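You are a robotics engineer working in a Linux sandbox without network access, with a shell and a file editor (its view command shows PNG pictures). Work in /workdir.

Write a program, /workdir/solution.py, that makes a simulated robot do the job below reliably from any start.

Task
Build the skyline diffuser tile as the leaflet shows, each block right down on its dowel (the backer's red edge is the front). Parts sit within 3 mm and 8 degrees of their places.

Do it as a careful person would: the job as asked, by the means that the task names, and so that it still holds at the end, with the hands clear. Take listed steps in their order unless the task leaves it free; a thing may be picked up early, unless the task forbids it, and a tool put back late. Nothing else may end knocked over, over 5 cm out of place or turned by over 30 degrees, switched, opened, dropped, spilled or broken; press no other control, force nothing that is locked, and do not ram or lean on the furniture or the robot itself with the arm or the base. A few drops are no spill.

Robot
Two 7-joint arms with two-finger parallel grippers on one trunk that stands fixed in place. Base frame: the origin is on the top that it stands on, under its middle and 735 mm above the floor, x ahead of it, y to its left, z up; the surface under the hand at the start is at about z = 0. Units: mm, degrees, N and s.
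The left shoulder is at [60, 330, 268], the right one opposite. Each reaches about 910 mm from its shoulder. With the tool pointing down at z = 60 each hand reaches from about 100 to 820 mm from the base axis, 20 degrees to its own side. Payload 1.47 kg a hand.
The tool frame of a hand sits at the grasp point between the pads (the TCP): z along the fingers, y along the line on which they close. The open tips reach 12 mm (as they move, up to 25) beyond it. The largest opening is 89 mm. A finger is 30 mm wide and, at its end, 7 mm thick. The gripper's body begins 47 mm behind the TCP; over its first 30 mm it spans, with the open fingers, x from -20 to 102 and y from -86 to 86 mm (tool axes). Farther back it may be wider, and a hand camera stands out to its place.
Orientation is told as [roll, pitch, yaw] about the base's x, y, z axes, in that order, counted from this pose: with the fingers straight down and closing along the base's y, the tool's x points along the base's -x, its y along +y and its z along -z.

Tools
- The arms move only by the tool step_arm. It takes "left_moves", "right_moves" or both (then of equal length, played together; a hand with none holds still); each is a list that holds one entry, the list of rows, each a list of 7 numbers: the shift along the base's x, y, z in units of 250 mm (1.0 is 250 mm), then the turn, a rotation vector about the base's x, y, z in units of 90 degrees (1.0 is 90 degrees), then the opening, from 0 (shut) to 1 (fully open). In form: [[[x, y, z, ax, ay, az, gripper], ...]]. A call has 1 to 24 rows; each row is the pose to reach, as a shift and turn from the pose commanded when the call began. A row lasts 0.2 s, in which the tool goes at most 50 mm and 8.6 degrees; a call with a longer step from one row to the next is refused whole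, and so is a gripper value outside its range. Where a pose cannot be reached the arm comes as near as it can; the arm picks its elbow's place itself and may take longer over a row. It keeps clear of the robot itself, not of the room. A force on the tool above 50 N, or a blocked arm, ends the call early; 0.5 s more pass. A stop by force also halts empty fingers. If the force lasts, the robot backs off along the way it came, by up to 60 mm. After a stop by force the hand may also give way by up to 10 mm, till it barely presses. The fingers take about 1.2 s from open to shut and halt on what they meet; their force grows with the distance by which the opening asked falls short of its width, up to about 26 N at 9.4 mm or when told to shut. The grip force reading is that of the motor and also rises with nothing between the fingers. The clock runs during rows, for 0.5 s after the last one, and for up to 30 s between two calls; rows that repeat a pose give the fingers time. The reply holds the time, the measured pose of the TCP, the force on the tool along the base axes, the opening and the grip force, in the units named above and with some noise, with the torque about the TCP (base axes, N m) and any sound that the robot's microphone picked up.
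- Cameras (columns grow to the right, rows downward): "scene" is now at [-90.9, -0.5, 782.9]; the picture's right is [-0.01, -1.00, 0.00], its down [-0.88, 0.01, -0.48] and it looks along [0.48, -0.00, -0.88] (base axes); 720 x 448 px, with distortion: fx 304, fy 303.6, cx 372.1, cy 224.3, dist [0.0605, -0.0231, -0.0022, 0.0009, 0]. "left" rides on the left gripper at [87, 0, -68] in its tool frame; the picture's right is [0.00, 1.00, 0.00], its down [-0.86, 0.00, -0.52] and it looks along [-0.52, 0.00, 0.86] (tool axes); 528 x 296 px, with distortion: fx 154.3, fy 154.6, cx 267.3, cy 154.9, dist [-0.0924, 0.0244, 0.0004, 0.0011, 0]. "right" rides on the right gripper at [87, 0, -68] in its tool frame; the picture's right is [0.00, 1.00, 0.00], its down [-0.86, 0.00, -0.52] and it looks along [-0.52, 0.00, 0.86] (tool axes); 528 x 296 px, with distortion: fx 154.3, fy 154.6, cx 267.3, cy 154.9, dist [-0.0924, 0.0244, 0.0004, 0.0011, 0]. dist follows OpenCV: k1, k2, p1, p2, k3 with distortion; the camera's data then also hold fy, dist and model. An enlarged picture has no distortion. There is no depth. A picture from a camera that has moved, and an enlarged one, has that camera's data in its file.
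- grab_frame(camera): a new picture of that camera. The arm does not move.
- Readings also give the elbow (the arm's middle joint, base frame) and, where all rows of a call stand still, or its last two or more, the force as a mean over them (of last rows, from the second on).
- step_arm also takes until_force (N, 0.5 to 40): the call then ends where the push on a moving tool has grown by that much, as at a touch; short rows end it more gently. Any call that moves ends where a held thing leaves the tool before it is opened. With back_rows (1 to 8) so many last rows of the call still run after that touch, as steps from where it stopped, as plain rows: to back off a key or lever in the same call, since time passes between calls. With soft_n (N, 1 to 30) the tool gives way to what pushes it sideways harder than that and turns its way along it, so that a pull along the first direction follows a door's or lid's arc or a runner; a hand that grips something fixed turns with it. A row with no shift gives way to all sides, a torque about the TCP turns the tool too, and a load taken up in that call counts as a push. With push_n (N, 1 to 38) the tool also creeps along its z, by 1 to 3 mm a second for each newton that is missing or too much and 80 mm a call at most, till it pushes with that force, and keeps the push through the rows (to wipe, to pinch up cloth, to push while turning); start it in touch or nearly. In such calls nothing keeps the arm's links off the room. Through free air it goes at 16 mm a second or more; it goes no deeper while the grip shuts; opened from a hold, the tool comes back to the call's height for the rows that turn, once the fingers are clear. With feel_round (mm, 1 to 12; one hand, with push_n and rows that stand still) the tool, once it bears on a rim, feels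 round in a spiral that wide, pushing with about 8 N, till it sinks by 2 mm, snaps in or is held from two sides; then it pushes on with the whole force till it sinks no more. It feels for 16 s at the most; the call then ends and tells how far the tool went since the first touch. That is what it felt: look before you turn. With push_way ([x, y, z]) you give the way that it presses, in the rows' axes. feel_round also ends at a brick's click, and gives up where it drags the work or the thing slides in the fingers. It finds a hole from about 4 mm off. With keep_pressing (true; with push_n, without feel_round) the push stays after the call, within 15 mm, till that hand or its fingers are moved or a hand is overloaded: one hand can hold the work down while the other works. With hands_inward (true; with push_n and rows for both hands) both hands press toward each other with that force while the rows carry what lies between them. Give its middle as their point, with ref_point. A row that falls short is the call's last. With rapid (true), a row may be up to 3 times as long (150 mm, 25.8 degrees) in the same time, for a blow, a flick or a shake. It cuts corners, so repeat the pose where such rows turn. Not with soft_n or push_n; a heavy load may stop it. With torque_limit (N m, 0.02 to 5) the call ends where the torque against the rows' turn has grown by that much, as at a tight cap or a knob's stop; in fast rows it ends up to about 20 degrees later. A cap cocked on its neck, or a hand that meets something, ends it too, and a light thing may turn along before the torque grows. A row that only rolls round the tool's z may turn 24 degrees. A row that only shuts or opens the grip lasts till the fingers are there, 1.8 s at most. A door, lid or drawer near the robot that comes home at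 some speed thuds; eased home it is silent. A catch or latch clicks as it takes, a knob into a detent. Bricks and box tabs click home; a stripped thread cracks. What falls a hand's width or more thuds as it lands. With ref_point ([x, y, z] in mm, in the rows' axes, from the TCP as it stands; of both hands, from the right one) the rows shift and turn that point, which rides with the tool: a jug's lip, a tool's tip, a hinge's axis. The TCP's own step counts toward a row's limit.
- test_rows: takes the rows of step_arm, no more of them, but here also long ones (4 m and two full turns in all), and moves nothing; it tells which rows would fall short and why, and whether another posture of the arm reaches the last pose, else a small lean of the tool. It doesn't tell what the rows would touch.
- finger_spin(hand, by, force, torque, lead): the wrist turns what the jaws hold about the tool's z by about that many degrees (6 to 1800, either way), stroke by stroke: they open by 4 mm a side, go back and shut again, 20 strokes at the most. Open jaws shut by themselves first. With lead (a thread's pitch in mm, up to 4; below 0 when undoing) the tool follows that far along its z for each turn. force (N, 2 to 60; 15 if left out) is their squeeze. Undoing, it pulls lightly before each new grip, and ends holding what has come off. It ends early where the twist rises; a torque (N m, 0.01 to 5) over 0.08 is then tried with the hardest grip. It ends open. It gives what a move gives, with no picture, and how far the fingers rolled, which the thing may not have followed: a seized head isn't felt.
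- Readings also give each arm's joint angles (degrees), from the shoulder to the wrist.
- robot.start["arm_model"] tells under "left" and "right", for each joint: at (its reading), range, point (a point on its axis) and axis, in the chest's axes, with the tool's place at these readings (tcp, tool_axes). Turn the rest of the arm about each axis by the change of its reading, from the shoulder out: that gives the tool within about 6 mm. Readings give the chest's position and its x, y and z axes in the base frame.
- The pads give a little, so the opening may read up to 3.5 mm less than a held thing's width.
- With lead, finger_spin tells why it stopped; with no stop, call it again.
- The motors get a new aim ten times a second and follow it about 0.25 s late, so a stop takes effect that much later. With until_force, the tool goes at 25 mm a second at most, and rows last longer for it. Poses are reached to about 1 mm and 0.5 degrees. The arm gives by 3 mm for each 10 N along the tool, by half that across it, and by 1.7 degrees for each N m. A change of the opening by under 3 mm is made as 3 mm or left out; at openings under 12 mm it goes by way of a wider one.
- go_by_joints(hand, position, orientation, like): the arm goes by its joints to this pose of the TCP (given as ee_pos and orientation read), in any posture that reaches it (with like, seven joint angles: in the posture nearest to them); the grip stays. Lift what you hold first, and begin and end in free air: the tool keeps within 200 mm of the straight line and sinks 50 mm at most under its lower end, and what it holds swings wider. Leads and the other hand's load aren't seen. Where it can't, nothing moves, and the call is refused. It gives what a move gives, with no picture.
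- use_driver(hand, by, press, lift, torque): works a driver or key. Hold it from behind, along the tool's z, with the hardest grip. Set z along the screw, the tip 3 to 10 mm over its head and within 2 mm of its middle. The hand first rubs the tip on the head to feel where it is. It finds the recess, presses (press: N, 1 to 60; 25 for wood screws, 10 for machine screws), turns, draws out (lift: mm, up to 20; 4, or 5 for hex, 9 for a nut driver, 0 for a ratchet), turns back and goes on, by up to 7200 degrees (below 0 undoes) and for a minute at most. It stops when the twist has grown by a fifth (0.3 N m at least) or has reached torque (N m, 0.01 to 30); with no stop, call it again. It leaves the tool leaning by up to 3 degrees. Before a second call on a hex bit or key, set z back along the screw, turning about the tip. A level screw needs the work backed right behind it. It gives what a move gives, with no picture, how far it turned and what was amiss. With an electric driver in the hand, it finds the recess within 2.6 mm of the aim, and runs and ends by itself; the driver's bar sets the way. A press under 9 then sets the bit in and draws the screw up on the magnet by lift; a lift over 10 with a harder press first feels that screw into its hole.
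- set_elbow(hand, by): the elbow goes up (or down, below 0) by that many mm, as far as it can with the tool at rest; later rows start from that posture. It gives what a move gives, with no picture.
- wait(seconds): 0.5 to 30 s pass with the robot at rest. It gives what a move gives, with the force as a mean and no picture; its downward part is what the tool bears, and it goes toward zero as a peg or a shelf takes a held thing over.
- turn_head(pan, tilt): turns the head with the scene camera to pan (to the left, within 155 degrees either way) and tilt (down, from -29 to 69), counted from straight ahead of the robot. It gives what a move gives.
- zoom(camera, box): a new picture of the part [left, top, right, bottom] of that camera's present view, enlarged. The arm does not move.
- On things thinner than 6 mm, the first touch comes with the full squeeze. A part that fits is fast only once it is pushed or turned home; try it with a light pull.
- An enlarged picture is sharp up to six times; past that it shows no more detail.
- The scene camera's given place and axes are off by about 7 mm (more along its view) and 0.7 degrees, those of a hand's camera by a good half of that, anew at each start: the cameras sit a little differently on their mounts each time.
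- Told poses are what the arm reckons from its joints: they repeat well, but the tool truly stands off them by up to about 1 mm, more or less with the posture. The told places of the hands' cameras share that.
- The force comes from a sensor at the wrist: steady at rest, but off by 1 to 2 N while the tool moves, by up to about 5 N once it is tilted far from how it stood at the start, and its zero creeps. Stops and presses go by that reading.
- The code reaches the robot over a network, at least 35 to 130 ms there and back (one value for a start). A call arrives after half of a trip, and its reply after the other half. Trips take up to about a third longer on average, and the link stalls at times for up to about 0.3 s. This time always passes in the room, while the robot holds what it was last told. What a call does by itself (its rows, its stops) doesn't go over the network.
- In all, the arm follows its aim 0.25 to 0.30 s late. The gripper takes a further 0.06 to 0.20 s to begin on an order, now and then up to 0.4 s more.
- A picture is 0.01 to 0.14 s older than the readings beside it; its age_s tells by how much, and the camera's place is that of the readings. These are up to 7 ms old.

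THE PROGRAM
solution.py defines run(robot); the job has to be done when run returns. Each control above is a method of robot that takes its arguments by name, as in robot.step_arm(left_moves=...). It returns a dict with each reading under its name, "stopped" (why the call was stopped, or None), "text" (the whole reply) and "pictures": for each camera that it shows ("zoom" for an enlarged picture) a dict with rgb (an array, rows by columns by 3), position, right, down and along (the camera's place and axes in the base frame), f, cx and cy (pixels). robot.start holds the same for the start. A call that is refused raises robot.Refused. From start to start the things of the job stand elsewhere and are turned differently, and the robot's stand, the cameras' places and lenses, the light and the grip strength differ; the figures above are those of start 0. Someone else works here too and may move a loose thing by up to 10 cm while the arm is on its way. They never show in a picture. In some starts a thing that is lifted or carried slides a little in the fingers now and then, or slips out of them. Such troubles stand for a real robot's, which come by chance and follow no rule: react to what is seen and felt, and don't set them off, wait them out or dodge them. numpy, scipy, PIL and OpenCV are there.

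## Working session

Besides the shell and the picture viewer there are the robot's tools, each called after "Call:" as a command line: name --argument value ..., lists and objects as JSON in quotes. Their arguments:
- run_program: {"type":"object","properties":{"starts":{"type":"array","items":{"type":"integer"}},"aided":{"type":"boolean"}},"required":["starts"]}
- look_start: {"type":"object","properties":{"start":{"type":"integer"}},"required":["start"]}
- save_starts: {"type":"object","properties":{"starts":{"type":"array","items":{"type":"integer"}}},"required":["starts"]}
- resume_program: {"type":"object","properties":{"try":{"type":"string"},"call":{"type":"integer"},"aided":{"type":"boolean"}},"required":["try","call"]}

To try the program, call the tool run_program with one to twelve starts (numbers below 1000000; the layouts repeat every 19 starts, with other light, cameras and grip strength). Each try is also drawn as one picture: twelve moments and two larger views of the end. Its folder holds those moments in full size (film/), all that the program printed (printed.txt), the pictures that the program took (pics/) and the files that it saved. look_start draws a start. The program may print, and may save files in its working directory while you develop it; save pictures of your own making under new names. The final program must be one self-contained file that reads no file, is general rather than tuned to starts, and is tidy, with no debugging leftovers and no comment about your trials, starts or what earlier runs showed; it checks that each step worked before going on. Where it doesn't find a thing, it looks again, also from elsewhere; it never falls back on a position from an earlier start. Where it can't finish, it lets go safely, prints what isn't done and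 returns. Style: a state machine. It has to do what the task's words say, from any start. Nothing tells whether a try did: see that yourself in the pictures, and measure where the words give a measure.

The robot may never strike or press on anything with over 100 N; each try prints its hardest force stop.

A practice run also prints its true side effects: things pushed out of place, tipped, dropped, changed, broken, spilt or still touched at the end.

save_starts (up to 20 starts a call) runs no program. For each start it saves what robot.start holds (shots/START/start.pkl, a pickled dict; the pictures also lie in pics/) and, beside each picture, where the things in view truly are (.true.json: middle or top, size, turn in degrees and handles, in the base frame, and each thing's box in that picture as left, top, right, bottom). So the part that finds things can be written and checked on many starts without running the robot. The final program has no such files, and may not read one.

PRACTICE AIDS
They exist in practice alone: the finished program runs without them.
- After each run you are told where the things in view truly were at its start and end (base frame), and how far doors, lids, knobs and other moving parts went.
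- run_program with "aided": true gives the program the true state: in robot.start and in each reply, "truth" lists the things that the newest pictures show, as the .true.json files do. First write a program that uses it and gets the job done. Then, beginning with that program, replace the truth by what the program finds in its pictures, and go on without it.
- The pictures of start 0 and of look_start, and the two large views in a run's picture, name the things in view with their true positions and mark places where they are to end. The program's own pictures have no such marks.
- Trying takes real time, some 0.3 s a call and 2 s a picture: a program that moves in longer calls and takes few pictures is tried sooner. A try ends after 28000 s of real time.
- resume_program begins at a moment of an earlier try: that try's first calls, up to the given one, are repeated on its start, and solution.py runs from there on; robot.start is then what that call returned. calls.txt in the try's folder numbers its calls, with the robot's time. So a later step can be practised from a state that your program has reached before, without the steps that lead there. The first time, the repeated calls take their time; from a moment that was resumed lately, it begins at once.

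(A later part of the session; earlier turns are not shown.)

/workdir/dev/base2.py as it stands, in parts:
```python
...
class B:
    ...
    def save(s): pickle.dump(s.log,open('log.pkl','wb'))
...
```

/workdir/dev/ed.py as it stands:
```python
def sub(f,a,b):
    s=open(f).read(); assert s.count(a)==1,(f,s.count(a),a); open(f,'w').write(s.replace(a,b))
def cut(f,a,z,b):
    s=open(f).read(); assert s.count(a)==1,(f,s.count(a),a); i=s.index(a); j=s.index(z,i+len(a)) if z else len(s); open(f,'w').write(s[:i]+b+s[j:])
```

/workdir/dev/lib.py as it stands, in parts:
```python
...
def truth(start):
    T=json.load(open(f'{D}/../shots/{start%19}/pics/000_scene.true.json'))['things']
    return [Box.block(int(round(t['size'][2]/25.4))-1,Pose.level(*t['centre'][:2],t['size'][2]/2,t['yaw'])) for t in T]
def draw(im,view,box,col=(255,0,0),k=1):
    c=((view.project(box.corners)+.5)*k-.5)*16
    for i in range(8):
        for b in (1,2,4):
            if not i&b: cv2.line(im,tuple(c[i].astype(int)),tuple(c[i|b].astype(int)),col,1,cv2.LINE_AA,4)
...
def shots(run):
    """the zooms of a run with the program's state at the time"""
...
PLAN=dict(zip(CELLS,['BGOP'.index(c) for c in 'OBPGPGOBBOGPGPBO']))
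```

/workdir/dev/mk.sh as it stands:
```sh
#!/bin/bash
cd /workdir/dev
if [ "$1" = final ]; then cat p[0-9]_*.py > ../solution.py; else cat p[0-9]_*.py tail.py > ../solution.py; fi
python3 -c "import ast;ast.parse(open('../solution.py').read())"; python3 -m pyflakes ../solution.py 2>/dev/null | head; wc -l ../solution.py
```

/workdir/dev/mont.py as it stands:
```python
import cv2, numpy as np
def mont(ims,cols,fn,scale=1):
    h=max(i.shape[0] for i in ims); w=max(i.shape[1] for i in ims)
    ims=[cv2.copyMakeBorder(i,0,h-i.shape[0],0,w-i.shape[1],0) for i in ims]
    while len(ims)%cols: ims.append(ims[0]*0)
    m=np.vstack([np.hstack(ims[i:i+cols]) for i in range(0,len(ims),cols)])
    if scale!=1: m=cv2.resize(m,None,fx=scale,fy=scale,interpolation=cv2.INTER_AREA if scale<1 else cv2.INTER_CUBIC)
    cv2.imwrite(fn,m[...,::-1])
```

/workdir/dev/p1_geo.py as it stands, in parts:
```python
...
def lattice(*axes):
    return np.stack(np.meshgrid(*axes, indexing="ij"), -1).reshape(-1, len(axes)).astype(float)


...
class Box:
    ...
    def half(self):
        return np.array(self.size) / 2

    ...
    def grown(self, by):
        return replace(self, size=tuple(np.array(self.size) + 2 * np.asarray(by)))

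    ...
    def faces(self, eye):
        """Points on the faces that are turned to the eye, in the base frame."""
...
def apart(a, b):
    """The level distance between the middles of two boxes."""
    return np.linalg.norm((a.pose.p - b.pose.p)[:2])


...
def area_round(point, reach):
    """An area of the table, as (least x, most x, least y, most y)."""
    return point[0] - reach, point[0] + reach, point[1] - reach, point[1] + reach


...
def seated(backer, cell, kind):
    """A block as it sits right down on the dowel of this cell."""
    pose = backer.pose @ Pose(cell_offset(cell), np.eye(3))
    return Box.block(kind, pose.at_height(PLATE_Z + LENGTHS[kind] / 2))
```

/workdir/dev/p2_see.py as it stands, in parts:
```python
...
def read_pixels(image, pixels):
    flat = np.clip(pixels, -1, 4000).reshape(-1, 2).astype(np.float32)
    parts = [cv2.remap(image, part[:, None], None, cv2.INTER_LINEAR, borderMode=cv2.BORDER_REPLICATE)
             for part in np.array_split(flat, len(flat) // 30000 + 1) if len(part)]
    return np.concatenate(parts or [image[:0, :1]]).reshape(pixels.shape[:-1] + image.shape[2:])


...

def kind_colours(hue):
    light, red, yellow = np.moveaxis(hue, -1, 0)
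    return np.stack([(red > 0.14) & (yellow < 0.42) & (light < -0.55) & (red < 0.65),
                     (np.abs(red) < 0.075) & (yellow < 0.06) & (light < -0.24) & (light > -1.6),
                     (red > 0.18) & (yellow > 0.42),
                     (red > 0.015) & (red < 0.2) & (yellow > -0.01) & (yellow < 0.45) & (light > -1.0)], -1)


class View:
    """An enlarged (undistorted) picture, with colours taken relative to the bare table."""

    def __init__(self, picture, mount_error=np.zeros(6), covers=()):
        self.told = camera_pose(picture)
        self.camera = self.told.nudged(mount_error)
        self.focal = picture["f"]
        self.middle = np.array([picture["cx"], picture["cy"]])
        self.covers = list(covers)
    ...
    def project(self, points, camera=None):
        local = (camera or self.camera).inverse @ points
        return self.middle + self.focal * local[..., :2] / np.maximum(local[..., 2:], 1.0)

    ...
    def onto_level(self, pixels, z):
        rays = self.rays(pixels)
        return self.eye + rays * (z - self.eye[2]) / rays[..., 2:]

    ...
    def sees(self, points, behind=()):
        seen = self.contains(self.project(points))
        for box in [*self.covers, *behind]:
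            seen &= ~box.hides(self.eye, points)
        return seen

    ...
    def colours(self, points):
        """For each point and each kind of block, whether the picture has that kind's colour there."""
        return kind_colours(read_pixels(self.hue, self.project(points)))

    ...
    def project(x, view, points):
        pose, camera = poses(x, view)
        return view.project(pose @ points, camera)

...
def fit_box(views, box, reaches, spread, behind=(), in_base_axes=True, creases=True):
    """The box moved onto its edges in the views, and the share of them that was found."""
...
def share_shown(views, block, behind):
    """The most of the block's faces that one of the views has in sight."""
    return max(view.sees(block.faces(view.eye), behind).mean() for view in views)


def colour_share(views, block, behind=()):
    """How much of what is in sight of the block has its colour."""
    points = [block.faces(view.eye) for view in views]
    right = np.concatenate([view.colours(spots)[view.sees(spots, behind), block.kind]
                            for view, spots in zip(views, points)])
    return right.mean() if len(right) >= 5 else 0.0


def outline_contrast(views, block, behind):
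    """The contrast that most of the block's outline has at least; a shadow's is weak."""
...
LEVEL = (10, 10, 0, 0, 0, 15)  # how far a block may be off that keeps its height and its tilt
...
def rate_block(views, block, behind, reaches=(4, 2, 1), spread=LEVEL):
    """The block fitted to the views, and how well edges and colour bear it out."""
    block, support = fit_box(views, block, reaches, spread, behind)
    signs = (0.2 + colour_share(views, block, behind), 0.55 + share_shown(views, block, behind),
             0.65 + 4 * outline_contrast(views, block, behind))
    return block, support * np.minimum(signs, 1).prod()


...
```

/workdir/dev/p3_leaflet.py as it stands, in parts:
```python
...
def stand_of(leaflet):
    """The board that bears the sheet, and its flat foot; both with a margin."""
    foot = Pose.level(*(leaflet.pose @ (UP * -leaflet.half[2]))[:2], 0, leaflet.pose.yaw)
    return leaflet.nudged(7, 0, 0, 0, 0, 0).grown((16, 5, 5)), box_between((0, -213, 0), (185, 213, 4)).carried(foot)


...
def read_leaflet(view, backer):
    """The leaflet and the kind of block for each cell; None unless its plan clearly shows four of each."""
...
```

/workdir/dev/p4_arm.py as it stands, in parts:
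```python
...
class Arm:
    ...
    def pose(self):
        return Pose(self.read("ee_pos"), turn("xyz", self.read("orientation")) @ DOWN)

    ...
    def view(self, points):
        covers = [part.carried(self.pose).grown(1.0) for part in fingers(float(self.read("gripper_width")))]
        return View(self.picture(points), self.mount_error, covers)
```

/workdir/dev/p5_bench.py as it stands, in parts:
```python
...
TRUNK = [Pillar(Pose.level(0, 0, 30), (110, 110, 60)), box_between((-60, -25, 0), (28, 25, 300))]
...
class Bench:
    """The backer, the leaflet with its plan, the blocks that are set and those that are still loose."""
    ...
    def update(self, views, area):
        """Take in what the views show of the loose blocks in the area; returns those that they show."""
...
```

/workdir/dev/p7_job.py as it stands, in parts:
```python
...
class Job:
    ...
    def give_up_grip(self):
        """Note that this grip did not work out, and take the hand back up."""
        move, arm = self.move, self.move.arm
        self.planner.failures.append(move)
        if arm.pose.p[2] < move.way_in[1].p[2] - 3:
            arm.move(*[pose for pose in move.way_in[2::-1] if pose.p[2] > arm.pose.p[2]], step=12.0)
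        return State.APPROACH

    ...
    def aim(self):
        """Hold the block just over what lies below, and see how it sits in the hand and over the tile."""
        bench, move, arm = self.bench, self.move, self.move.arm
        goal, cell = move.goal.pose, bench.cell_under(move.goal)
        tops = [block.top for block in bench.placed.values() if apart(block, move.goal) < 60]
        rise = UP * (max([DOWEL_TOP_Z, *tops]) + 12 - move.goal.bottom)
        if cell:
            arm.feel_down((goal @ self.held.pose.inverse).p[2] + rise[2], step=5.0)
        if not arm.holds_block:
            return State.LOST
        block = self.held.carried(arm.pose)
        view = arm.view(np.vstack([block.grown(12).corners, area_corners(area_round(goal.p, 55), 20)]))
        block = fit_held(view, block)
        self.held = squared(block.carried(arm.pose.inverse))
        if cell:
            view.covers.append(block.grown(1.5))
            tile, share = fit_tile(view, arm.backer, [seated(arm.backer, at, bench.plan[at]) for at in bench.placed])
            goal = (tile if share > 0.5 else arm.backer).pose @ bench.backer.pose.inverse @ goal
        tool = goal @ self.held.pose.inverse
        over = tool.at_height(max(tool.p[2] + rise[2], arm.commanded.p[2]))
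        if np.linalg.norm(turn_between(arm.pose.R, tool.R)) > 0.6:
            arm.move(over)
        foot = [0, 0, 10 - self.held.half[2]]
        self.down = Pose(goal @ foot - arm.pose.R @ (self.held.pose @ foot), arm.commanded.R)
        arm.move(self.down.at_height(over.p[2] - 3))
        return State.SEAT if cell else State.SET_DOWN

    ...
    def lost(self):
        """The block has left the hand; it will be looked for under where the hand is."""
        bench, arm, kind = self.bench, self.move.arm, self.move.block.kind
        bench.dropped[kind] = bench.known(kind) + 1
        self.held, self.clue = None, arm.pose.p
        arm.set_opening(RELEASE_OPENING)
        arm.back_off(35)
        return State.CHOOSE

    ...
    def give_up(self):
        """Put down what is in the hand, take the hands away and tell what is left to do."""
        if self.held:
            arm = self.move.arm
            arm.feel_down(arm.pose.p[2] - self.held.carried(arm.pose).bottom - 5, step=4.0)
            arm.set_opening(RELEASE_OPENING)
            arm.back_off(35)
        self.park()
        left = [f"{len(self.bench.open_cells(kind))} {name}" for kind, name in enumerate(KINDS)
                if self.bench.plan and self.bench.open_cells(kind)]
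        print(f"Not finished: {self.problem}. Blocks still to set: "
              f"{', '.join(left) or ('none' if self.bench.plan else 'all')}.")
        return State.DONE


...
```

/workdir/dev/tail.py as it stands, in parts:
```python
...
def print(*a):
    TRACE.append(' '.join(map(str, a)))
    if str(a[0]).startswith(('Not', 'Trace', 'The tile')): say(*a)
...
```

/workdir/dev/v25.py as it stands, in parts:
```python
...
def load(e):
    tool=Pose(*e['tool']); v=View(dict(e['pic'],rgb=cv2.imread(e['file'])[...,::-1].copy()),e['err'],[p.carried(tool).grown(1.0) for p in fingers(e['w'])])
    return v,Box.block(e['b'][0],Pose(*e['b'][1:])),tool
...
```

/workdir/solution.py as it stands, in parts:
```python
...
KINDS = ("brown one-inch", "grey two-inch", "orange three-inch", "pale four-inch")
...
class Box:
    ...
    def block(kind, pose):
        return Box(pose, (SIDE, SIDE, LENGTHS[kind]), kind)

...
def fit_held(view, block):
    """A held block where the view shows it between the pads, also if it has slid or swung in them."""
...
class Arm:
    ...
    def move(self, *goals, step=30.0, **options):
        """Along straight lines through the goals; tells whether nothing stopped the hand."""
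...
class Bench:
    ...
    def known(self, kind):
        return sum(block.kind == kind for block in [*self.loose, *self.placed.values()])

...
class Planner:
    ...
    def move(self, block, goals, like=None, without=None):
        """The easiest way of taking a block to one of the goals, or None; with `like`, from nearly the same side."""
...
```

```bash
cd /workdir/dev; cat > v29.py <<'E'
from lib import *
import sys
for run in sys.argv[1:]:
    st=int(run.split('start')[1]); T=truth(st); S=shots(run)
    after=[s for s in S if s.state in('search','approach')][0]
    last=[s for s in S if s.state=='approach'][0]
    for name,s in(('survey',after),('search',last)):
        miss=[t for t in T if not any(b.kind==t.kind and apart(b,t)<8 for b in s.loose)]
        extra=[b for b in s.loose if not any(b.kind==t.kind and apart(b,t)<8 for t in T)]
        print(run,name,'miss',[(t.kind,t.pose.p[:2]) for t in miss],'extra',[(t.kind,t.pose.p) for t in extra])
        if name=='survey': m0=miss
    for t in m0:
        for s in S:
            if s.call>last.call: break
            if s.state not in('survey','search'): continue
            v=s.view(); others=[o for o in T if o is not t]; fixed=[s.backer,*stand_of(s.leaflet),*TRUNK]
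            sh=share_shown([v],t,others+fixed)
            if sh>.3:
                b,sup=fit_box([v],t,(4,2,1),LEVEL,others+fixed)
                pts=t.faces(v.eye); pts=pts[v.sees(pts,others+fixed)]; top=t.pose@lattice((-9,0,9),(-9,0,9),[t.half[2]])
                print('  ',t.kind,t.pose.p[:2],s.call,s.cam,f'shown {sh:.2f} sup {sup:.2f} col {colour_share([v],t,others+fixed):.2f} contr {outline_contrast([v],b,others+fixed):.3f} rate {rate_block([v],t,fixed)[1]:.2f} tophue',np.median(read_pixels(v.hue,v.project(top)),0), os.path.basename(s.file))
E
python3 v29.py 034_start171 034_start173 034_start170 034_start167 034_start169
```

```text
034_start171 survey miss [(1, array([ 427., -175.]))] extra []
034_start171 search miss [(1, array([ 427., -175.]))] extra []
   1 [ 427. -175.] 30 scene shown 1.00 sup 0.97 col 0.50 contr 0.300 rate 0.68 tophue [-0.5   0.03 -0.01] 036_zoom.png
   1 [ 427. -175.] 31 scene shown 1.00 sup 0.95 col 0.50 contr 0.317 rate 0.67 tophue [-0.5   0.03 -0.01] 038_zoom.png
   1 [ 427. -175.] 41 right shown 0.44 sup 0.93 col 0.33 contr 0.463 rate 0.50 tophue [-0.46  0.02 -0.03] 051_zoom.png
   1 [ 427. -175.] 56 left shown 1.00 sup 0.94 col 0.56 contr 0.384 rate 0.71 tophue [-0.43  0.03 -0.01] 070_zoom.png
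   1 [ 427. -175.] 59 right shown 1.00 sup 0.86 col 1.00 contr 0.203 rate 0.86 tophue [-0.51  0.03 -0.02] 074_zoom.png
   1 [ 427. -175.] 61 right shown 1.00 sup 1.00 col 0.50 contr 0.271 rate 0.70 tophue [-0.47  0.02 -0.02] 076_zoom.png
   1 [ 427. -175.] 63 right shown 1.00 sup 0.92 col 0.59 contr 0.392 rate 0.73 tophue [-0.4   0.02 -0.04] 078_zoom.png
   1 [ 427. -175.] 70 left shown 0.89 sup 0.61 col 0.44 contr 0.106 rate 0.39 tophue [-0.47  0.03 -0.02] 086_zoom.png
   1 [ 427. -175.] 87 right shown 1.00 sup 0.92 col 0.52 contr 0.392 rate 0.63 tophue [-0.55  0.02 -0.01] 107_zoom.png
   1 [ 427. -175.] 91 right shown 1.00 sup 0.92 col 0.61 contr 0.301 rate 0.80 tophue [-0.46  0.02 -0.03] 111_zoom.png
   1 [ 427. -175.] 93 right shown 1.00 sup 0.89 col 0.94 contr 0.277 rate 0.89 tophue [-0.43  0.02 -0.03] 114_zoom.png
   1 [ 427. -175.] 95 right shown 1.00 sup 1.00 col 0.50 contr 0.418 rate 0.70 tophue [-0.39  0.01 -0.05] 116_zoom.png
   1 [ 427. -175.] 97 right shown 1.00 sup 0.90 col 0.33 contr 0.365 rate 0.52 tophue [-0.38  0.01 -0.04] 118_zoom.png
   1 [ 427. -175.] 99 right shown 1.00 sup 0.90 col 0.37 contr 0.351 rate 0.48 tophue [-0.47  0.02 -0.02] 120_zoom.png
   1 [ 427. -175.] 108 left shown 0.41 sup 0.91 col 0.91 contr 0.521 rate 0.87 tophue [-0.58  0.01 -0.04] 130_zoom.png
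   1 [ 427. -175.] 119 right shown 0.94 sup 0.98 col 1.00 contr 0.407 rate 0.90 tophue [-0.48  0.   -0.04] 143_zoom.png
   1 [ 427. -175.] 121 right shown 1.00 sup 0.98 col 0.52 contr 0.416 rate 0.74 tophue [-0.52  0.02 -0.03] 145_zoom.png
   1 [ 427. -175.] 123 right shown 1.00 sup 0.97 col 0.50 contr 0.318 rate 0.68 tophue [-0.43  0.02 -0.04] 147_zoom.png
   1 [ 427. -175.] 125 right shown 0.89 sup 0.93 col 1.00 contr 0.174 rate 0.93 tophue [-0.57  0.03 -0.01] 149_zoom.png
034_start173 survey miss [(3, array([ 399., -262.])), (1, array([ 421., -164.]))] extra []
034_start173 search miss [] extra []
   3 [ 399. -262.] 30 scene shown 1.00 sup 0.98 col 1.00 contr 0.249 rate 0.98 tophue [-0.01  0.08  0.07] 036_zoom.png
   3 [ 399. -262.] 31 scene shown 1.00 sup 0.95 col 1.00 contr 0.240 rate 0.95 tophue [-0.03  0.07  0.07] 038_zoom.png
   3 [ 399. -262.] 41 right shown 0.56 sup 0.87 col 1.00 contr 0.176 rate 0.53 tophue [0.04 0.07 0.06] 051_zoom.png
   3 [ 399. -262.] 55 left shown 1.00 sup 1.00 col 1.00 contr 0.202 rate 1.00 tophue [0.07 0.07 0.06] 069_zoom.png
   3 [ 399. -262.] 58 right shown 0.67 sup 1.00 col 1.00 contr 0.114 rate 1.00 tophue [-0.06  0.07  0.07] 073_zoom.png
   3 [ 399. -262.] 60 right shown 0.50 sup 1.00 col 0.89 contr 0.221 rate 1.00 tophue [-1.54  0.06  0.1 ] 075_zoom.png
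   3 [ 399. -262.] 62 right shown 0.67 sup 1.00 col 1.00 contr 0.346 rate 1.00 tophue [-0.09  0.1   0.11] 077_zoom.png
   3 [ 399. -262.] 64 right shown 0.59 sup 0.97 col 1.00 contr 0.122 rate 0.97 tophue [0.03 0.07 0.06] 080_zoom.png
   3 [ 399. -262.] 78 right shown 0.44 sup 1.00 col 1.00 contr 0.161 rate 0.99 tophue [-0.09  0.1   0.15] 097_zoom.png
   3 [ 399. -262.] 88 right shown 1.00 sup 0.97 col 1.00 contr 0.225 rate 0.97 tophue [0.02 0.07 0.06] 109_zoom.png
   3 [ 399. -262.] 90 right shown 1.00 sup 0.98 col 1.00 contr 0.146 rate 0.98 tophue [-0.09  0.07  0.07] 111_zoom.png
   3 [ 399. -262.] 92 right shown 1.00 sup 0.98 col 1.00 contr 0.119 rate 0.98 tophue [-0.13  0.07  0.07] 113_zoom.png
   3 [ 399. -262.] 94 right shown 1.00 sup 0.98 col 1.00 contr 0.170 rate 0.98 tophue [-0.05  0.07  0.06] 115_zoom.png
   1 [ 421. -164.] 30 scene shown 1.00 sup 0.97 col 0.63 contr 0.237 rate 0.80 tophue [-0.49  0.02 -0.02] 036_zoom.png
   1 [ 421. -164.] 31 scene shown 1.00 sup 0.94 col 0.56 contr 0.248 rate 0.71 tophue [-0.5   0.02 -0.02] 038_zoom.png
   1 [ 421. -164.] 45 right shown 0.33 sup 1.00 col 0.50 contr 0.480 rate 0.32 tophue [-0.39  0.02 -0.03] 056_zoom.png
   1 [ 421. -164.] 55 left shown 1.00 sup 0.97 col 0.63 contr 0.362 rate 0.84 tophue [-0.42  0.02 -0.03] 069_zoom.png
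   1 [ 421. -164.] 58 right shown 1.00 sup 0.90 col 1.00 contr 0.188 rate 0.90 tophue [-0.5   0.02 -0.02] 073_zoom.png
   1 [ 421. -164.] 60 right shown 1.00 sup 0.90 col 0.41 contr 0.233 rate 0.52 tophue [-0.48  0.02 -0.02] 075_zoom.png
   1 [ 421. -164.] 62 right shown 1.00 sup 0.98 col 0.89 contr 0.280 rate 0.98 tophue [-0.4   0.01 -0.04] 077_zoom.png
   1 [ 421. -164.] 64 right shown 1.00 sup 0.98 col 1.00 contr 0.194 rate 0.98 tophue [-0.43  0.02 -0.03] 080_zoom.png
   1 [ 421. -164.] 73 left shown 0.48 sup 0.97 col 0.23 contr 0.503 rate 0.42 tophue [-0.42  0.03 -0.03] 090_zoom.png
   1 [ 421. -164.] 88 right shown 1.00 sup 0.96 col 0.94 contr 0.318 rate 0.96 tophue [-0.47  0.02 -0.03] 109_zoom.png
   1 [ 421. -164.] 90 right shown 0.93 sup 0.98 col 0.64 contr 0.339 rate 0.78 tophue [-0.56  0.02 -0.02] 111_zoom.png
   1 [ 421. -164.] 94 right shown 1.00 sup 0.95 col 0.78 contr 0.261 rate 0.95 tophue [-0.5   0.01 -0.04] 115_zoom.png
034_start170 survey miss [(1, array([ 394., -218.]))] extra []
034_start170 search miss [] extra []
   1 [ 394. -218.] 30 scene shown 1.00 sup 0.95 col 0.56 contr 0.293 rate 0.67 tophue [-0.47  0.02 -0.03] 037_zoom.png
   1 [ 394. -218.] 31 scene shown 1.00 sup 0.95 col 0.56 contr 0.297 rate 0.67 tophue [-0.48  0.03 -0.03] 038_zoom.png
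   1 [ 394. -218.] 49 right shown 0.94 sup 0.88 col 0.53 contr 0.263 rate 0.75 tophue [-0.34  0.02 -0.05] 062_zoom.png
   1 [ 394. -218.] 51 right shown 0.41 sup 0.83 col 0.55 contr 0.409 rate 0.27 tophue [-0.96  0.04  0.06] 064_zoom.png
   1 [ 394. -218.] 54 left shown 0.44 sup 1.00 col 1.00 contr 0.378 rate 0.99 tophue [-0.5   0.03 -0.02] 068_zoom.png
   1 [ 394. -218.] 63 right shown 1.00 sup 0.87 col 0.85 contr 0.335 rate 0.85 tophue [-0.37  0.02 -0.05] 080_zoom.png
   1 [ 394. -218.] 65 right shown 1.00 sup 0.94 col 0.72 contr 0.212 rate 0.87 tophue [-0.5   0.03 -0.03] 082_zoom.png
   1 [ 394. -218.] 67 right shown 1.00 sup 0.90 col 0.44 contr 0.223 rate 0.55 tophue [-0.47  0.03 -0.03] 084_zoom.png
   1 [ 394. -218.] 69 right shown 1.00 sup 1.00 col 0.56 contr 0.258 rate 0.76 tophue [-0.41  0.02 -0.04] 087_zoom.png
034_start167 survey miss [(3, array([ 411., -305.]))] extra []
034_start167 search miss [] extra []
   3 [ 411. -305.] 30 scene shown 0.33 sup 1.00 col 0.78 contr 0.217 rate 0.85 tophue [-0.68  0.17  0.34] 036_zoom.png
   3 [ 411. -305.] 31 scene shown 1.00 sup 0.98 col 0.70 contr 0.176 rate 0.89 tophue [-0.04  0.01  0.1 ] 038_zoom.png
   3 [ 411. -305.] 55 left shown 1.00 sup 1.00 col 1.00 contr 0.182 rate 1.00 tophue [0.03 0.06 0.05] 069_zoom.png
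   3 [ 411. -305.] 60 right shown 0.44 sup 1.00 col 1.00 contr 0.315 rate 0.46 tophue [-0.02  0.06  0.05] 075_zoom.png
   3 [ 411. -305.] 84 right shown 1.00 sup 0.92 col 1.00 contr 0.187 rate 0.92 tophue [-0.02  0.07  0.05] 105_zoom.png
   3 [ 411. -305.] 86 right shown 1.00 sup 1.00 col 1.00 contr 0.178 rate 1.00 tophue [-0.1   0.06  0.06] 107_zoom.png
   3 [ 411. -305.] 88 right shown 1.00 sup 0.95 col 0.85 contr 0.130 rate 0.95 tophue [-0.14  0.06  0.06] 109_zoom.png
   3 [ 411. -305.] 90 right shown 1.00 sup 1.00 col 0.96 contr 0.168 rate 1.00 tophue [-0.01  0.06  0.05] 111_zoom.png
034_start169 survey miss [(0, array([172.,  84.]))] extra []
034_start169 search miss [] extra []
   0 [172.  84.] 30 scene shown 1.00 sup 0.86 col 0.67 contr 0.494 rate 0.86 tophue [-1.06  0.29  0.19] 036_zoom.png
   0 [172.  84.] 31 scene shown 1.00 sup 0.84 col 0.67 contr 0.490 rate 0.84 tophue [-1.07  0.3   0.19] 038_zoom.png
   0 [172.  84.] 33 right shown 1.00 sup 0.90 col 0.83 contr 0.602 rate 0.90 tophue [-1.13  0.34  0.24] 041_zoom.png
   0 [172.  84.] 36 left shown 1.00 sup 0.81 col 0.89 contr 0.602 rate 0.81 tophue [-1.22  0.32  0.23] 045_zoom.png
   0 [172.  84.] 38 left shown 1.00 sup 0.94 col 0.50 contr 0.496 rate 0.94 tophue [-1.08  0.28  0.18] 047_zoom.png
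   0 [172.  84.] 40 left shown 1.00 sup 1.00 col 0.83 contr 0.426 rate 1.00 tophue [-1.11  0.3   0.19] 050_zoom.png
```

```bash
cd /workdir/dev; cat > v30.py <<'E'
from lib import *
import sys
import matplotlib; matplotlib.use('Agg'); import matplotlib.pyplot as plt
rows=[]
for run in sys.argv[1:]:
    st=int(run.split('start')[1]); T=truth(st); S=shots(run)
    last=[s for s in S if s.state=='approach'][0]
    for s in S:
        if s.call>last.call: break
        if s.state not in('survey','search','approach'): continue
        v=s.view(); fixed=[s.backer,*stand_of(s.leaflet),*TRUNK]
        for t in T:
            others=[o.grown(1) for o in T if o is not t]+fixed
            if not v.sees(t.pose.p[None],[])[0] or share_shown([v],t,others)<.6: continue
            b,sup=fit_box([v],t,(4,2,1),LEVEL,others)
            if sup<.8: continue
            pts=b.faces(v.eye)
            for f in pts.reshape(-1,9,3):
                m=v.sees(f,others)
                if m.sum()>5: rows.append([st,t.kind,np.ptp(f[:,2])<1,s.cam=='scene',*np.median(read_pixels(v.hue,v.project(f[m])),0),v.colours(f[m])[:,t.kind].mean()])
R=np.array(rows,float); np.save('/tmp/hues.npy',R)
for k in range(4):
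    for top in(1,0):
        r=R[(R[:,1]==k)&(R[:,2]==top)]; print(k,'top' if top else 'side',len(r),'ok',r[:,7].mean().round(2),np.percentile(r[:,4:7],[1,5,50,95,99],axis=0).T.round(2).tolist())
E
python3 v30.py 034_start171 034_start173 034_start170 034_start167 034_start169 034_start172 2>&1 | tail -12
```

```text
Traceback (most recent call last):
  File "/workdir/dev/v30.py", line 3, in <module>
    import matplotlib; matplotlib.use('Agg'); import matplotlib.pyplot as plt
    ^^^^^^^^^^^^^^^^^
ModuleNotFoundError: No module named 'matplotlib'
```

```bash
cd /workdir/dev; sed -i '/matplotlib/d' v30.py; python3 v30.py 034_start171 034_start173 034_start170 034_start167 034_start169 034_start172 $(cd ../runs; ls -d 028_*) 2>&1 | tail -12
python3 - <<'E'
import numpy as np
np.set_printoptions(suppress=True,precision=2,linewidth=200)
R=np.load('/tmp/hues.npy'); r=R[(R[:,1]==1)&(R[:,7]<.5)]; print(len(r),'of',(R[:,1]==1).sum()); print(r[::max(1,len(r)//30)])
E
python3 - <<'E'
import cv2,numpy as np
a=cv2.imread('/workdir/runs/034_start171/pics/038_zoom.png'); b=cv2.imread('/workdir/runs/034_start171/pics/116_zoom.png')
h=500; f=lambda i:cv2.resize(i,(int(i.shape[1]*h/i.shape[0]),h)); cv2.imwrite('/tmp/a.png',np.hstack([f(a),f(b)]))
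E
```

```text
0 top 423 ok 1.0 [[-1.3, -1.19, -1.05, -0.87, -0.82], [0.26, 0.27, 0.31, 0.35, 0.36], [0.14, 0.15, 0.2, 0.26, 0.27]]
0 side 600 ok 0.81 [[-1.97, -1.83, -1.43, -0.98, -0.86], [0.13, 0.15, 0.29, 0.4, 0.42], [0.09, 0.12, 0.25, 0.37, 0.41]]
1 top 321 ok 1.0 [[-0.65, -0.56, -0.46, -0.34, -0.31], [-0.01, -0.0, 0.01, 0.02, 0.03], [-0.06, -0.05, -0.04, -0.01, 0.0]]
1 side 477 ok 0.75 [[-1.4, -1.23, -0.9, -0.57, -0.51], [-0.04, -0.02, 0.01, 0.06, 0.08], [-0.02, -0.01, 0.04, 0.1, 0.11]]
2 top 262 ok 1.0 [[-0.75, -0.69, -0.5, -0.37, -0.34], [0.3, 0.31, 0.33, 0.37, 0.39], [0.54, 0.57, 0.68, 0.77, 0.8]]
2 side 419 ok 0.98 [[-1.32, -1.15, -0.88, -0.61, -0.55], [0.29, 0.31, 0.38, 0.47, 0.5], [0.47, 0.54, 0.78, 0.93, 0.96]]
3 top 197 ok 0.99 [[-0.19, -0.14, -0.05, 0.06, 0.11], [0.02, 0.05, 0.07, 0.08, 0.08], [0.02, 0.04, 0.06, 0.08, 0.1]]
3 side 311 ok 0.98 [[-0.82, -0.67, -0.41, -0.16, -0.11], [0.08, 0.09, 0.11, 0.16, 0.18], [0.12, 0.13, 0.21, 0.32, 0.34]]
120 of 798
[[171.     1.     0.     1.    -0.97   0.01   0.07   0.22]
 [171.     1.     0.     0.    -0.97   0.     0.06   0.44]
 [171.     1.     0.     0.    -1.12   0.06   0.11   0.  ]
 [171.     1.     0.     0.    -1.23   0.04   0.1    0.  ]
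 [171.     1.     0.     0.    -1.27   0.06   0.11   0.  ]
 [171.     1.     0.     0.    -1.2    0.04   0.07   0.44]
 [171.     1.     0.     0.    -1.17   0.06   0.09   0.  ]
 [171.     1.     0.     0.    -1.14   0.04   0.07   0.  ]
 [171.     1.     0.     0.    -1.03   0.04   0.09   0.11]
 [171.     1.     0.     0.    -1.     0.06   0.07   0.  ]
 [171.     1.     0.     0.    -1.29   0.06   0.1    0.  ]
 [171.     1.     0.     0.    -1.19   0.05   0.1    0.  ]
 [173.     1.     0.     1.    -0.92   0.02   0.07   0.33]
 [173.     1.     0.     0.    -0.93   0.05   0.07   0.  ]
 [173.     1.     0.     0.    -1.01   0.03   0.08   0.  ]
 [173.     1.     0.     0.    -0.94   0.03   0.07   0.11]
 [173.     1.     0.     0.    -1.34   0.1    0.16   0.  ]
 [173.     1.     0.     0.    -1.25   0.06   0.09   0.  ]
 [170.     1.     0.     1.    -1.13   0.05   0.08   0.  ]
 [170.     1.     0.     0.    -1.16   0.02   0.07   0.33]
 [170.     1.     0.     0.    -1.05   0.04   0.06   0.22]
 [170.     1.     0.     0.    -1.03   0.05   0.1    0.  ]
 [170.     1.     0.     0.    -1.32   0.07   0.09   0.  ]
 [167.     1.     0.     1.    -0.88  -0.     0.08   0.  ]
 [167.     1.     0.     1.    -0.97   0.02   0.06   0.22]
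 [236.     1.     0.     1.    -1.3    0.06   0.1    0.  ]
 [236.     1.     0.     0.    -1.16   0.03   0.07   0.22]
 [236.     1.     0.     0.    -0.95   0.04   0.07   0.33]
 [236.     1.     0.     0.    -1.03   0.04   0.06   0.44]
 [236.     1.     0.     0.    -1.09   0.03   0.09   0.  ]]
```

View /tmp/a.png

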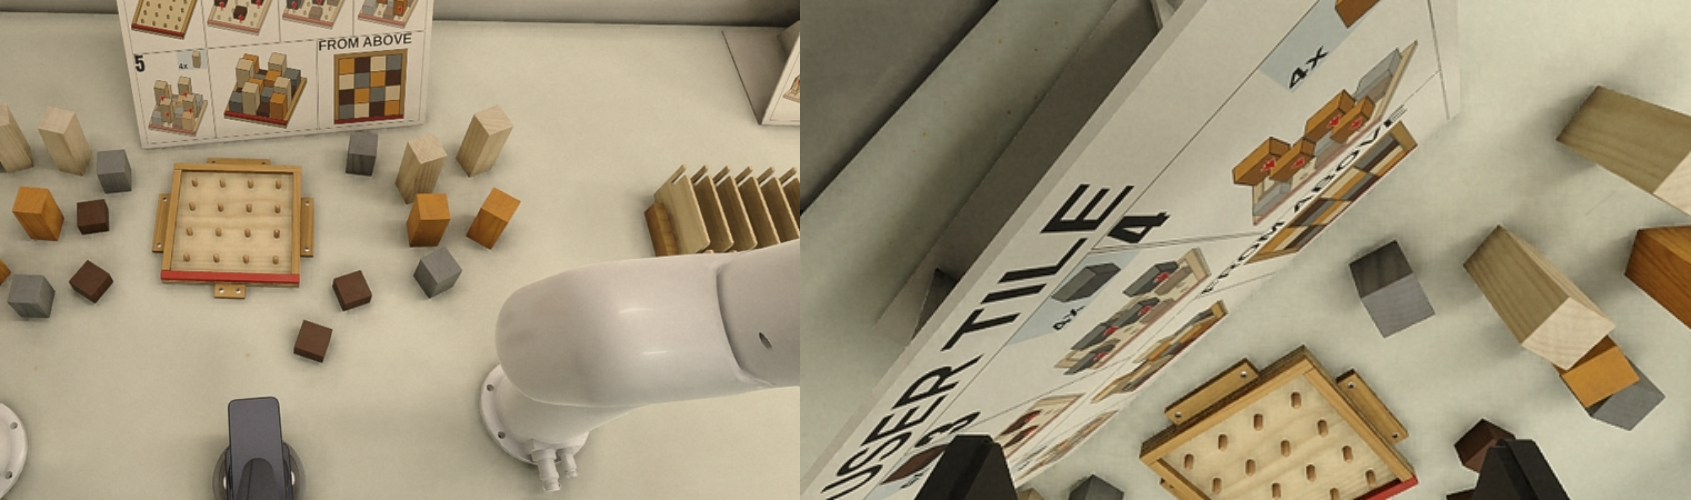

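```bash
cd /workdir/dev; cat > v31.py <<'E'
from lib import *
import sys, multiprocessing as mp
runs=sorted(p.split('/')[2] for p in glob.glob('../runs/0*/log.pkl') if int(p.split('/')[2][:3])>=17)
class A: pass
def one(run):
    try: S=shots(run)
    except Exception as e: return None
    sv=[s for s in S if s.state=='survey'][:2]
    if len(sv)<2 or not sv[0].leaflet: return None
    st=int(run.split('start')[1]); T=truth(st)
    arms=[A(),A()]; arms[0].shoulder=np.array([60,330,268.]); arms[1].shoulder=np.array([60,-330,268.])
    b=Bench(arms); b.backer=sv[0].backer; b.leaflet=sv[0].leaflet; b.plan=PLAN; t=time.process_time()
    for s,area in zip(sv,((0,640,-50,540),(0,640,-540,50))): b.update([s.view()],area)
    miss=[t for t in T if not any(x.kind==t.kind and apart(x,t)<8 for x in b.loose)]
    extra=[x for x in b.loose if not any(x.kind==t.kind and apart(x,t)<8 for t in T)]
    return run,[(t.kind,*t.pose.p[:2].round()) for t in miss],[(t.kind,*t.pose.p[:2].round()) for t in extra],time.process_time()-t
if __name__=='__main__':
    seen={}; 
    for r in runs: seen[r.split('start')[1]]=r if r.split('start')[1] not in seen else seen[r.split('start')[1]]
    with mp.Pool(2) as p: res=[r for r in p.map(one,sorted(seen.values()),1) if r]
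    for r in res:
        if r[1] or r[2]: print(r[0],'miss',[tuple(map(int,x)) for x in r[1]],'extra',[tuple(map(int,x)) for x in r[2]])
    print(len(res),'runs; misses',[sum(m[0]==k for r in res for m in r[1]) for k in range(4)],'extras',[sum(m[0]==k for r in res for m in r[2]) for k in range(4)],'cpu',np.mean([r[3] for r in res]))
E
time python3 v31.py
```

```text
017_start11 miss [(3, 378, -257)] extra [(0, 377, -257)]
017_start3 miss [] extra [(3, 552, 216)]
018_start122 miss [(1, 313, -310)] extra []
020_start200 miss [(0, 126, -177)] extra []
023_start155 miss [] extra [(3, 482, 198)]
024_start212 miss [] extra [(3, 555, 217), (3, 483, 198)]
028_start231 miss [] extra [(3, 556, 218), (3, 489, 200)]
028_start236 miss [(1, 313, -310)] extra []
034_start167 miss [(3, 411, -305)] extra []
034_start169 miss [(0, 172, 84)] extra []
034_start170 miss [(1, 394, -218)] extra []
034_start171 miss [(1, 427, -175)] extra []
034_start173 miss [(3, 399, -262), (1, 421, -164)] extra []
63 runs; misses [2, 5, 0, 3] extras [1, 0, 0, 6] cpu 2.393957419571429
real	1m41.957s
user	3m12.960s
sys	0m3.713s
```

```bash
cd /workdir/dev; python3 - <<'E'
from ed import *
f='p2_see.py'
sub(f,'''    light, red, yellow = np.moveaxis(hue, -1, 0)
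    return np.stack([(red > 0.14) & (yellow < 0.42) & (light < -0.55) & (red < 0.65),
                     (np.abs(red) < 0.075) & (yellow < 0.06) & (light < -0.24) & (light > -1.6),
''','''    light, red, yellow = np.moveaxis(hue, -1, 0)
    warmth = np.clip(-0.7 - light, 0, 0.6) / 10  # a face in the shade takes on the colour of the wood round it
    return np.stack([(red > 0.14) & (yellow < 0.42) & (light < -0.55) & (red < 0.65),
                     (np.abs(red) < 0.075 + warmth / 2) & (yellow < 0.06 + 1.5 * warmth) & (light < -0.24) & (light > -1.6),
''')
E
python3 v31.py
cat > v32.py <<'E'
from lib import *
import sys
ims=[]
for run,n in(('028_start231',0),('034_start173',1),('034_start167',1),('028_start236',1)):
    S=shots(run); s=[s for s in S if s.state=='survey'][n]; v=s.view(); im=s.pic['rgb'].copy()
    after=[x for x in S if x.call>s.call and x.state!='survey'][0]
    for b in after.loose: draw(im,v,b,(255,0,0))
    ims.append(cv2.resize(im,(800,500)))
cv2.imwrite('/tmp/a.png',np.vstack([np.hstack(ims[:2]),np.hstack(ims[2:])])[...,::-1])
E
python3 v32.py
```

```text
017_start11 miss [(3, 378, -257)] extra [(0, 377, -257)]
017_start3 miss [] extra [(3, 552, 216)]
020_start200 miss [(0, 126, -177)] extra []
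023_start155 miss [] extra [(3, 482, 198)]
024_start212 miss [] extra [(3, 555, 217), (3, 483, 198)]
028_start231 miss [] extra [(3, 556, 218), (3, 489, 200)]
034_start167 miss [(3, 411, -305)] extra []
034_start169 miss [(0, 172, 84)] extra []
034_start173 miss [(3, 399, -262)] extra []
63 runs; misses [2, 0, 0, 3] extras [1, 0, 0, 6] cpu 2.3973127335079374
```

View /tmp/a.png

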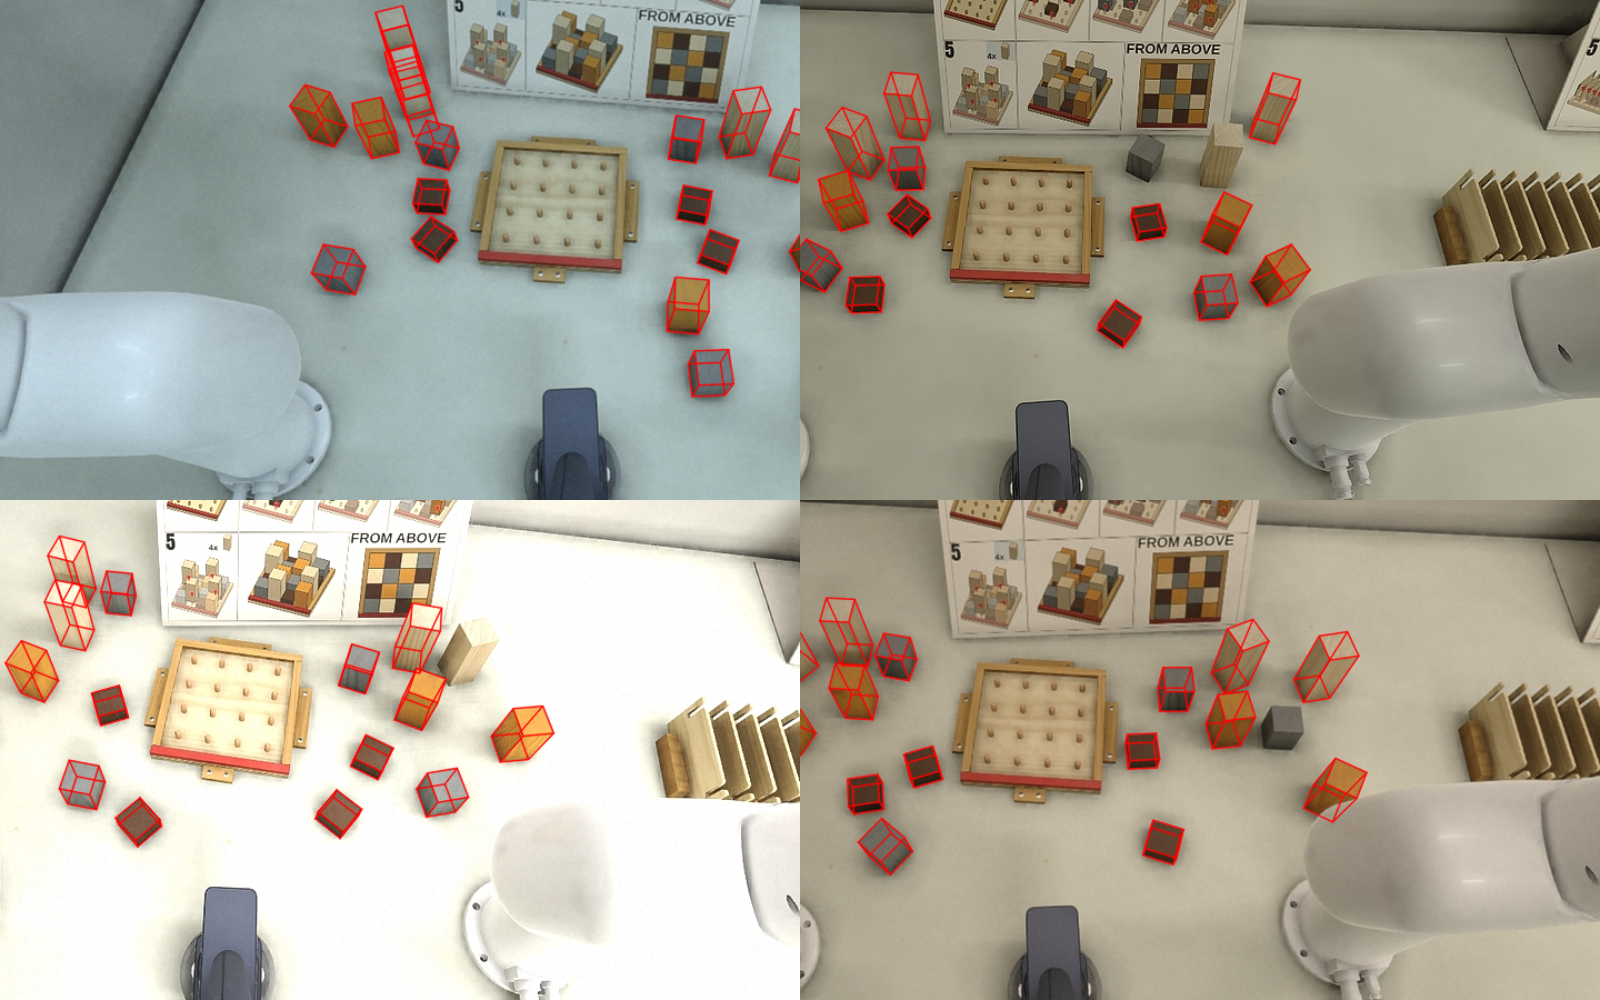

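```bash
cd /workdir/dev; grep -n "colours\|hue" p3_leaflet.py; python3 - <<'E'
from ed import *
f='p2_see.py'
cut(f,'def kind_colours(hue):','class View','''def kind_colours(hue):
    light, red, yellow = np.moveaxis(hue, -1, 0)
    shade = np.clip(-0.7 - light, 0, 0.6)  # in which a grey face takes on the colour of the wood round it
    return np.stack([(red > 0.14) & (yellow < 0.42) & (light < -0.55) & (red < 0.65),
                     (np.abs(red) < 0.075 + shade / 20) & (yellow < 0.06 + shade / 7) & (np.abs(light + 0.92) < 0.68),
                     (red > 0.18) & (yellow > 0.42),
                     (red > 0.015) & (red < 0.2) & (yellow > -0.01) & (yellow < 0.45) & (light > -1.0)], -1)


''')
sub(f,"(np.abs(red) < 0.075 + shade / 20) & (yellow < 0.06 + shade / 7) & (np.abs(light + 0.92) < 0.68),","(abs(red) < 0.075 + shade / 20) & (yellow < 0.06 + shade / 7) & (light < -0.24) & (light > -1.6),")
E
cat > v33.py <<'E'
from lib import *
import lib, sys, multiprocessing as mp
new=lib.kind_colours
def old(hue):
    r=new(hue); light, red, yellow = np.moveaxis(hue, -1, 0)
    r[...,1]=(np.abs(red) < 0.075) & (yellow < 0.06) & (light < -0.24) & (light > -1.6); return r
class A: pass
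def one(run):
    S=shots(run); out=[]
    for s in S:
        if s.state not in('approach','search') or not s.truth: continue
        if s.state=='search' and s.call%3: continue
        tr=s.truth['things'] if isinstance(s.truth,dict) else s.truth
        tr=[(int(round(max(t['size'])/25.4))-1 if max(t['size'])>45 else 0,np.array(t['centre'])) for t in tr if 'tile block' in t.get('name','')]
        arms=[A(),A()]; arms[0].shoulder=np.array([60,330,268.]); arms[1].shoulder=np.array([60,-330,268.])
        v=s.view(); c=v.onto_level(v.size/2,30); res=[]
        for f in(old,new):
            lib.kind_colours=f
            b=Bench(arms); b.backer=s.backer; b.leaflet=s.leaflet; b.plan=PLAN; b.placed={c_:seated(b.backer,c_,PLAN[c_]) for c_ in s.placed}
            found=[x for x in b.update([v],area_round(c,125)) if x.kind==1]
            good=[x for x in found if any(k==1 and np.linalg.norm(p-x.pose.p)<8 for k,p in tr)]
            res.append((len(good),[x.pose.p[:2].round() for x in found if x not in good]))
        out.append((run,s.call,res))
    return out
if __name__=='__main__':
    runs=sorted(p.split('/')[2] for p in glob.glob('../runs/034*/log.pkl')+glob.glob('../runs/028*/log.pkl'))
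    with mp.Pool(2) as p: res=sum(p.map(one,runs,1),[])
    for r in res:
        if len(r[2][0][1])!=len(r[2][1][1]): print(r)
    print(len(res),'views; good',[sum(r[2][i][0] for r in res) for i in(0,1)],'extra',[sum(len(r[2][i][1]) for r in res) for i in(0,1)])
E
time python3 v33.py
```

```text
44:    return (view.colours(spots) & view.sees(spots)[..., None]).mean(-2)
549 views; good [206, 227] extra [0, 0]
real	3m26.453s
user	6m28.050s
sys	0m0.734s
```

```bash
cd /workdir/dev; sed -n 36,70p p3_leaflet.py; cat > v34.py <<'E'
from lib import *
import multiprocessing as mp
def one(run):
    try: S=[s for s in shots(run) if s.state=='read_plan']
    except Exception: return None
    if not S: return None
    s=S[0]; r=read_leaflet(s.view(),s.backer)
    return run,len(S),None if not r else r[1]==PLAN
if __name__=='__main__':
    runs={}
    for p in sorted(glob.glob('../runs/0*/log.pkl')):
        r=p.split('/')[2]
        if int(r[:3])>=17: runs.setdefault(r.split('start')[1],r)
    with mp.Pool(2) as p: res=[r for r in p.map(one,runs.values(),1) if r]
    print([r for r in res if r[2] is not True],len(res))
E
time python3 v34.py; python3 v31.py | tail -1
```

```text
PLAN_SPOTS = np.array([PLAN_MIDDLE + PLAN_PITCH * np.array([0, 1.5 - column, 1.5 - row])
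                       + 6 * lattice([0], (-1, 1), (-1, 1)) for row, column in CELLS])


def plan_shares(view, spots):
    """For each square of the plan and each kind of block, the share of the square that has its colour."""
    return (view.colours(spots) & view.sees(spots)[..., None]).mean(-2)


def leaflet_guesses(view, backer):
    """Places behind the backer where a leaflet's plan would have four squares of each colour."""
    middles = backer.pose.p * [1, 1, 0] + lattice(np.arange(110, 320, 6), np.arange(-360, 361, 6), [0])
    guesses = []
    for yaw in np.arange(-18, 19, 3) + backer.pose.yaw:
        spots = leaflet_at(0, 0, yaw, LEAN).pose @ PLAN_SPOTS
        feet = middles - spots.mean((0, 1)) * [1, 1, 0]
        shares = np.sort(plan_shares(view, spots + feet[:, None, None]), axis=1)
        scores = (shares[:, -4:].sum(1) - shares[:, :-4].sum(1))[:, :3].sum(1)
        guesses.append((scores.max(), [*feet[scores.argmax(), :2], yaw, LEAN]))
    return [guess for score, guess in sorted(guesses, reverse=True) if score > 6]


def read_leaflet(view, backer):
    """The leaflet and the kind of block for each cell; None unless its plan clearly shows four of each."""
    fits = [fit_edges([view], guess, (10, 10, 4, 0.3), (6, 4, 3, 2, 1.5),
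                      lambda x, view: (leaflet_at(*x).pose, view.camera), leaflet_edges)
            for guess in leaflet_guesses(view, backer)]
    for x, support in sorted(fits, key=lambda fit: -fit[1]):
        shares = plan_shares(view, leaflet_at(*x).pose @ PLAN_SPOTS)
        kinds = shares.argmax(1)
        if support > 0.5 and shares.max(1).min() >= 0.5 and np.bincount(kinds).tolist() == [4] * 4:
            return leaflet_at(*x), dict(zip(CELLS, kinds.tolist()))
[('019_start126', 6, None), ('020_start202', 2, None)] 63
63 runs; misses [2, 0, 0, 3] extras [1, 0, 0, 6] cpu 2.694685274714285
real	0m53.420s
user	1m38.025s
sys	0m3.777s
```

```bash
cd /workdir/dev; python3 - <<'E'
from ed import *
f='p7_job.py'
sub(f,'''        bench.dropped[kind] = bench.known(kind) + 1
''','''        if self.held:
            print(f"One {KINDS[kind]} block fell from the hand; looking for it.")
        bench.dropped[kind] = bench.known(kind) + 1
''')
sub(f,'''        block = fit_held(view, block)
''','''        gripped, block = block, fit_held(view, block)
        if np.linalg.norm(block.corners - gripped.corners, axis=1).max() > 4:
            print(f"One {KINDS[block.kind]} block sits askew or has slid in the fingers; allowing for that.")
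''')
sub(f,'''        move, arm = self.move, self.move.arm
        self.planner.failures.append(move)
        if arm.pose.p[2] <''','''        move, arm = self.move, self.move.arm
        print(f"One {KINDS[move.block.kind]} block could not be taken where it was seen; looking again.")
        self.planner.failures.append(move)
        if arm.pose.p[2] <''')
E
./mk.sh final; cd ..; awk 'length>120' solution.py; grep -n "print(" solution.py; cp solution.py dev/final_035.py
```

```text
1925 ../solution.py
1609:        print(f"One {KINDS[move.block.kind]} block could not be taken where it was seen; looking again.")
1798:            print(f"One {KINDS[block.kind]} block sits askew or has slid in the fingers; allowing for that.")
1881:            print(f"One {KINDS[kind]} block fell from the hand; looking for it.")
1900:                print("The tile is built: all sixteen blocks are down on their dowels.")
1919:        print(f"Not finished: {self.problem}. Blocks still to set: "
```

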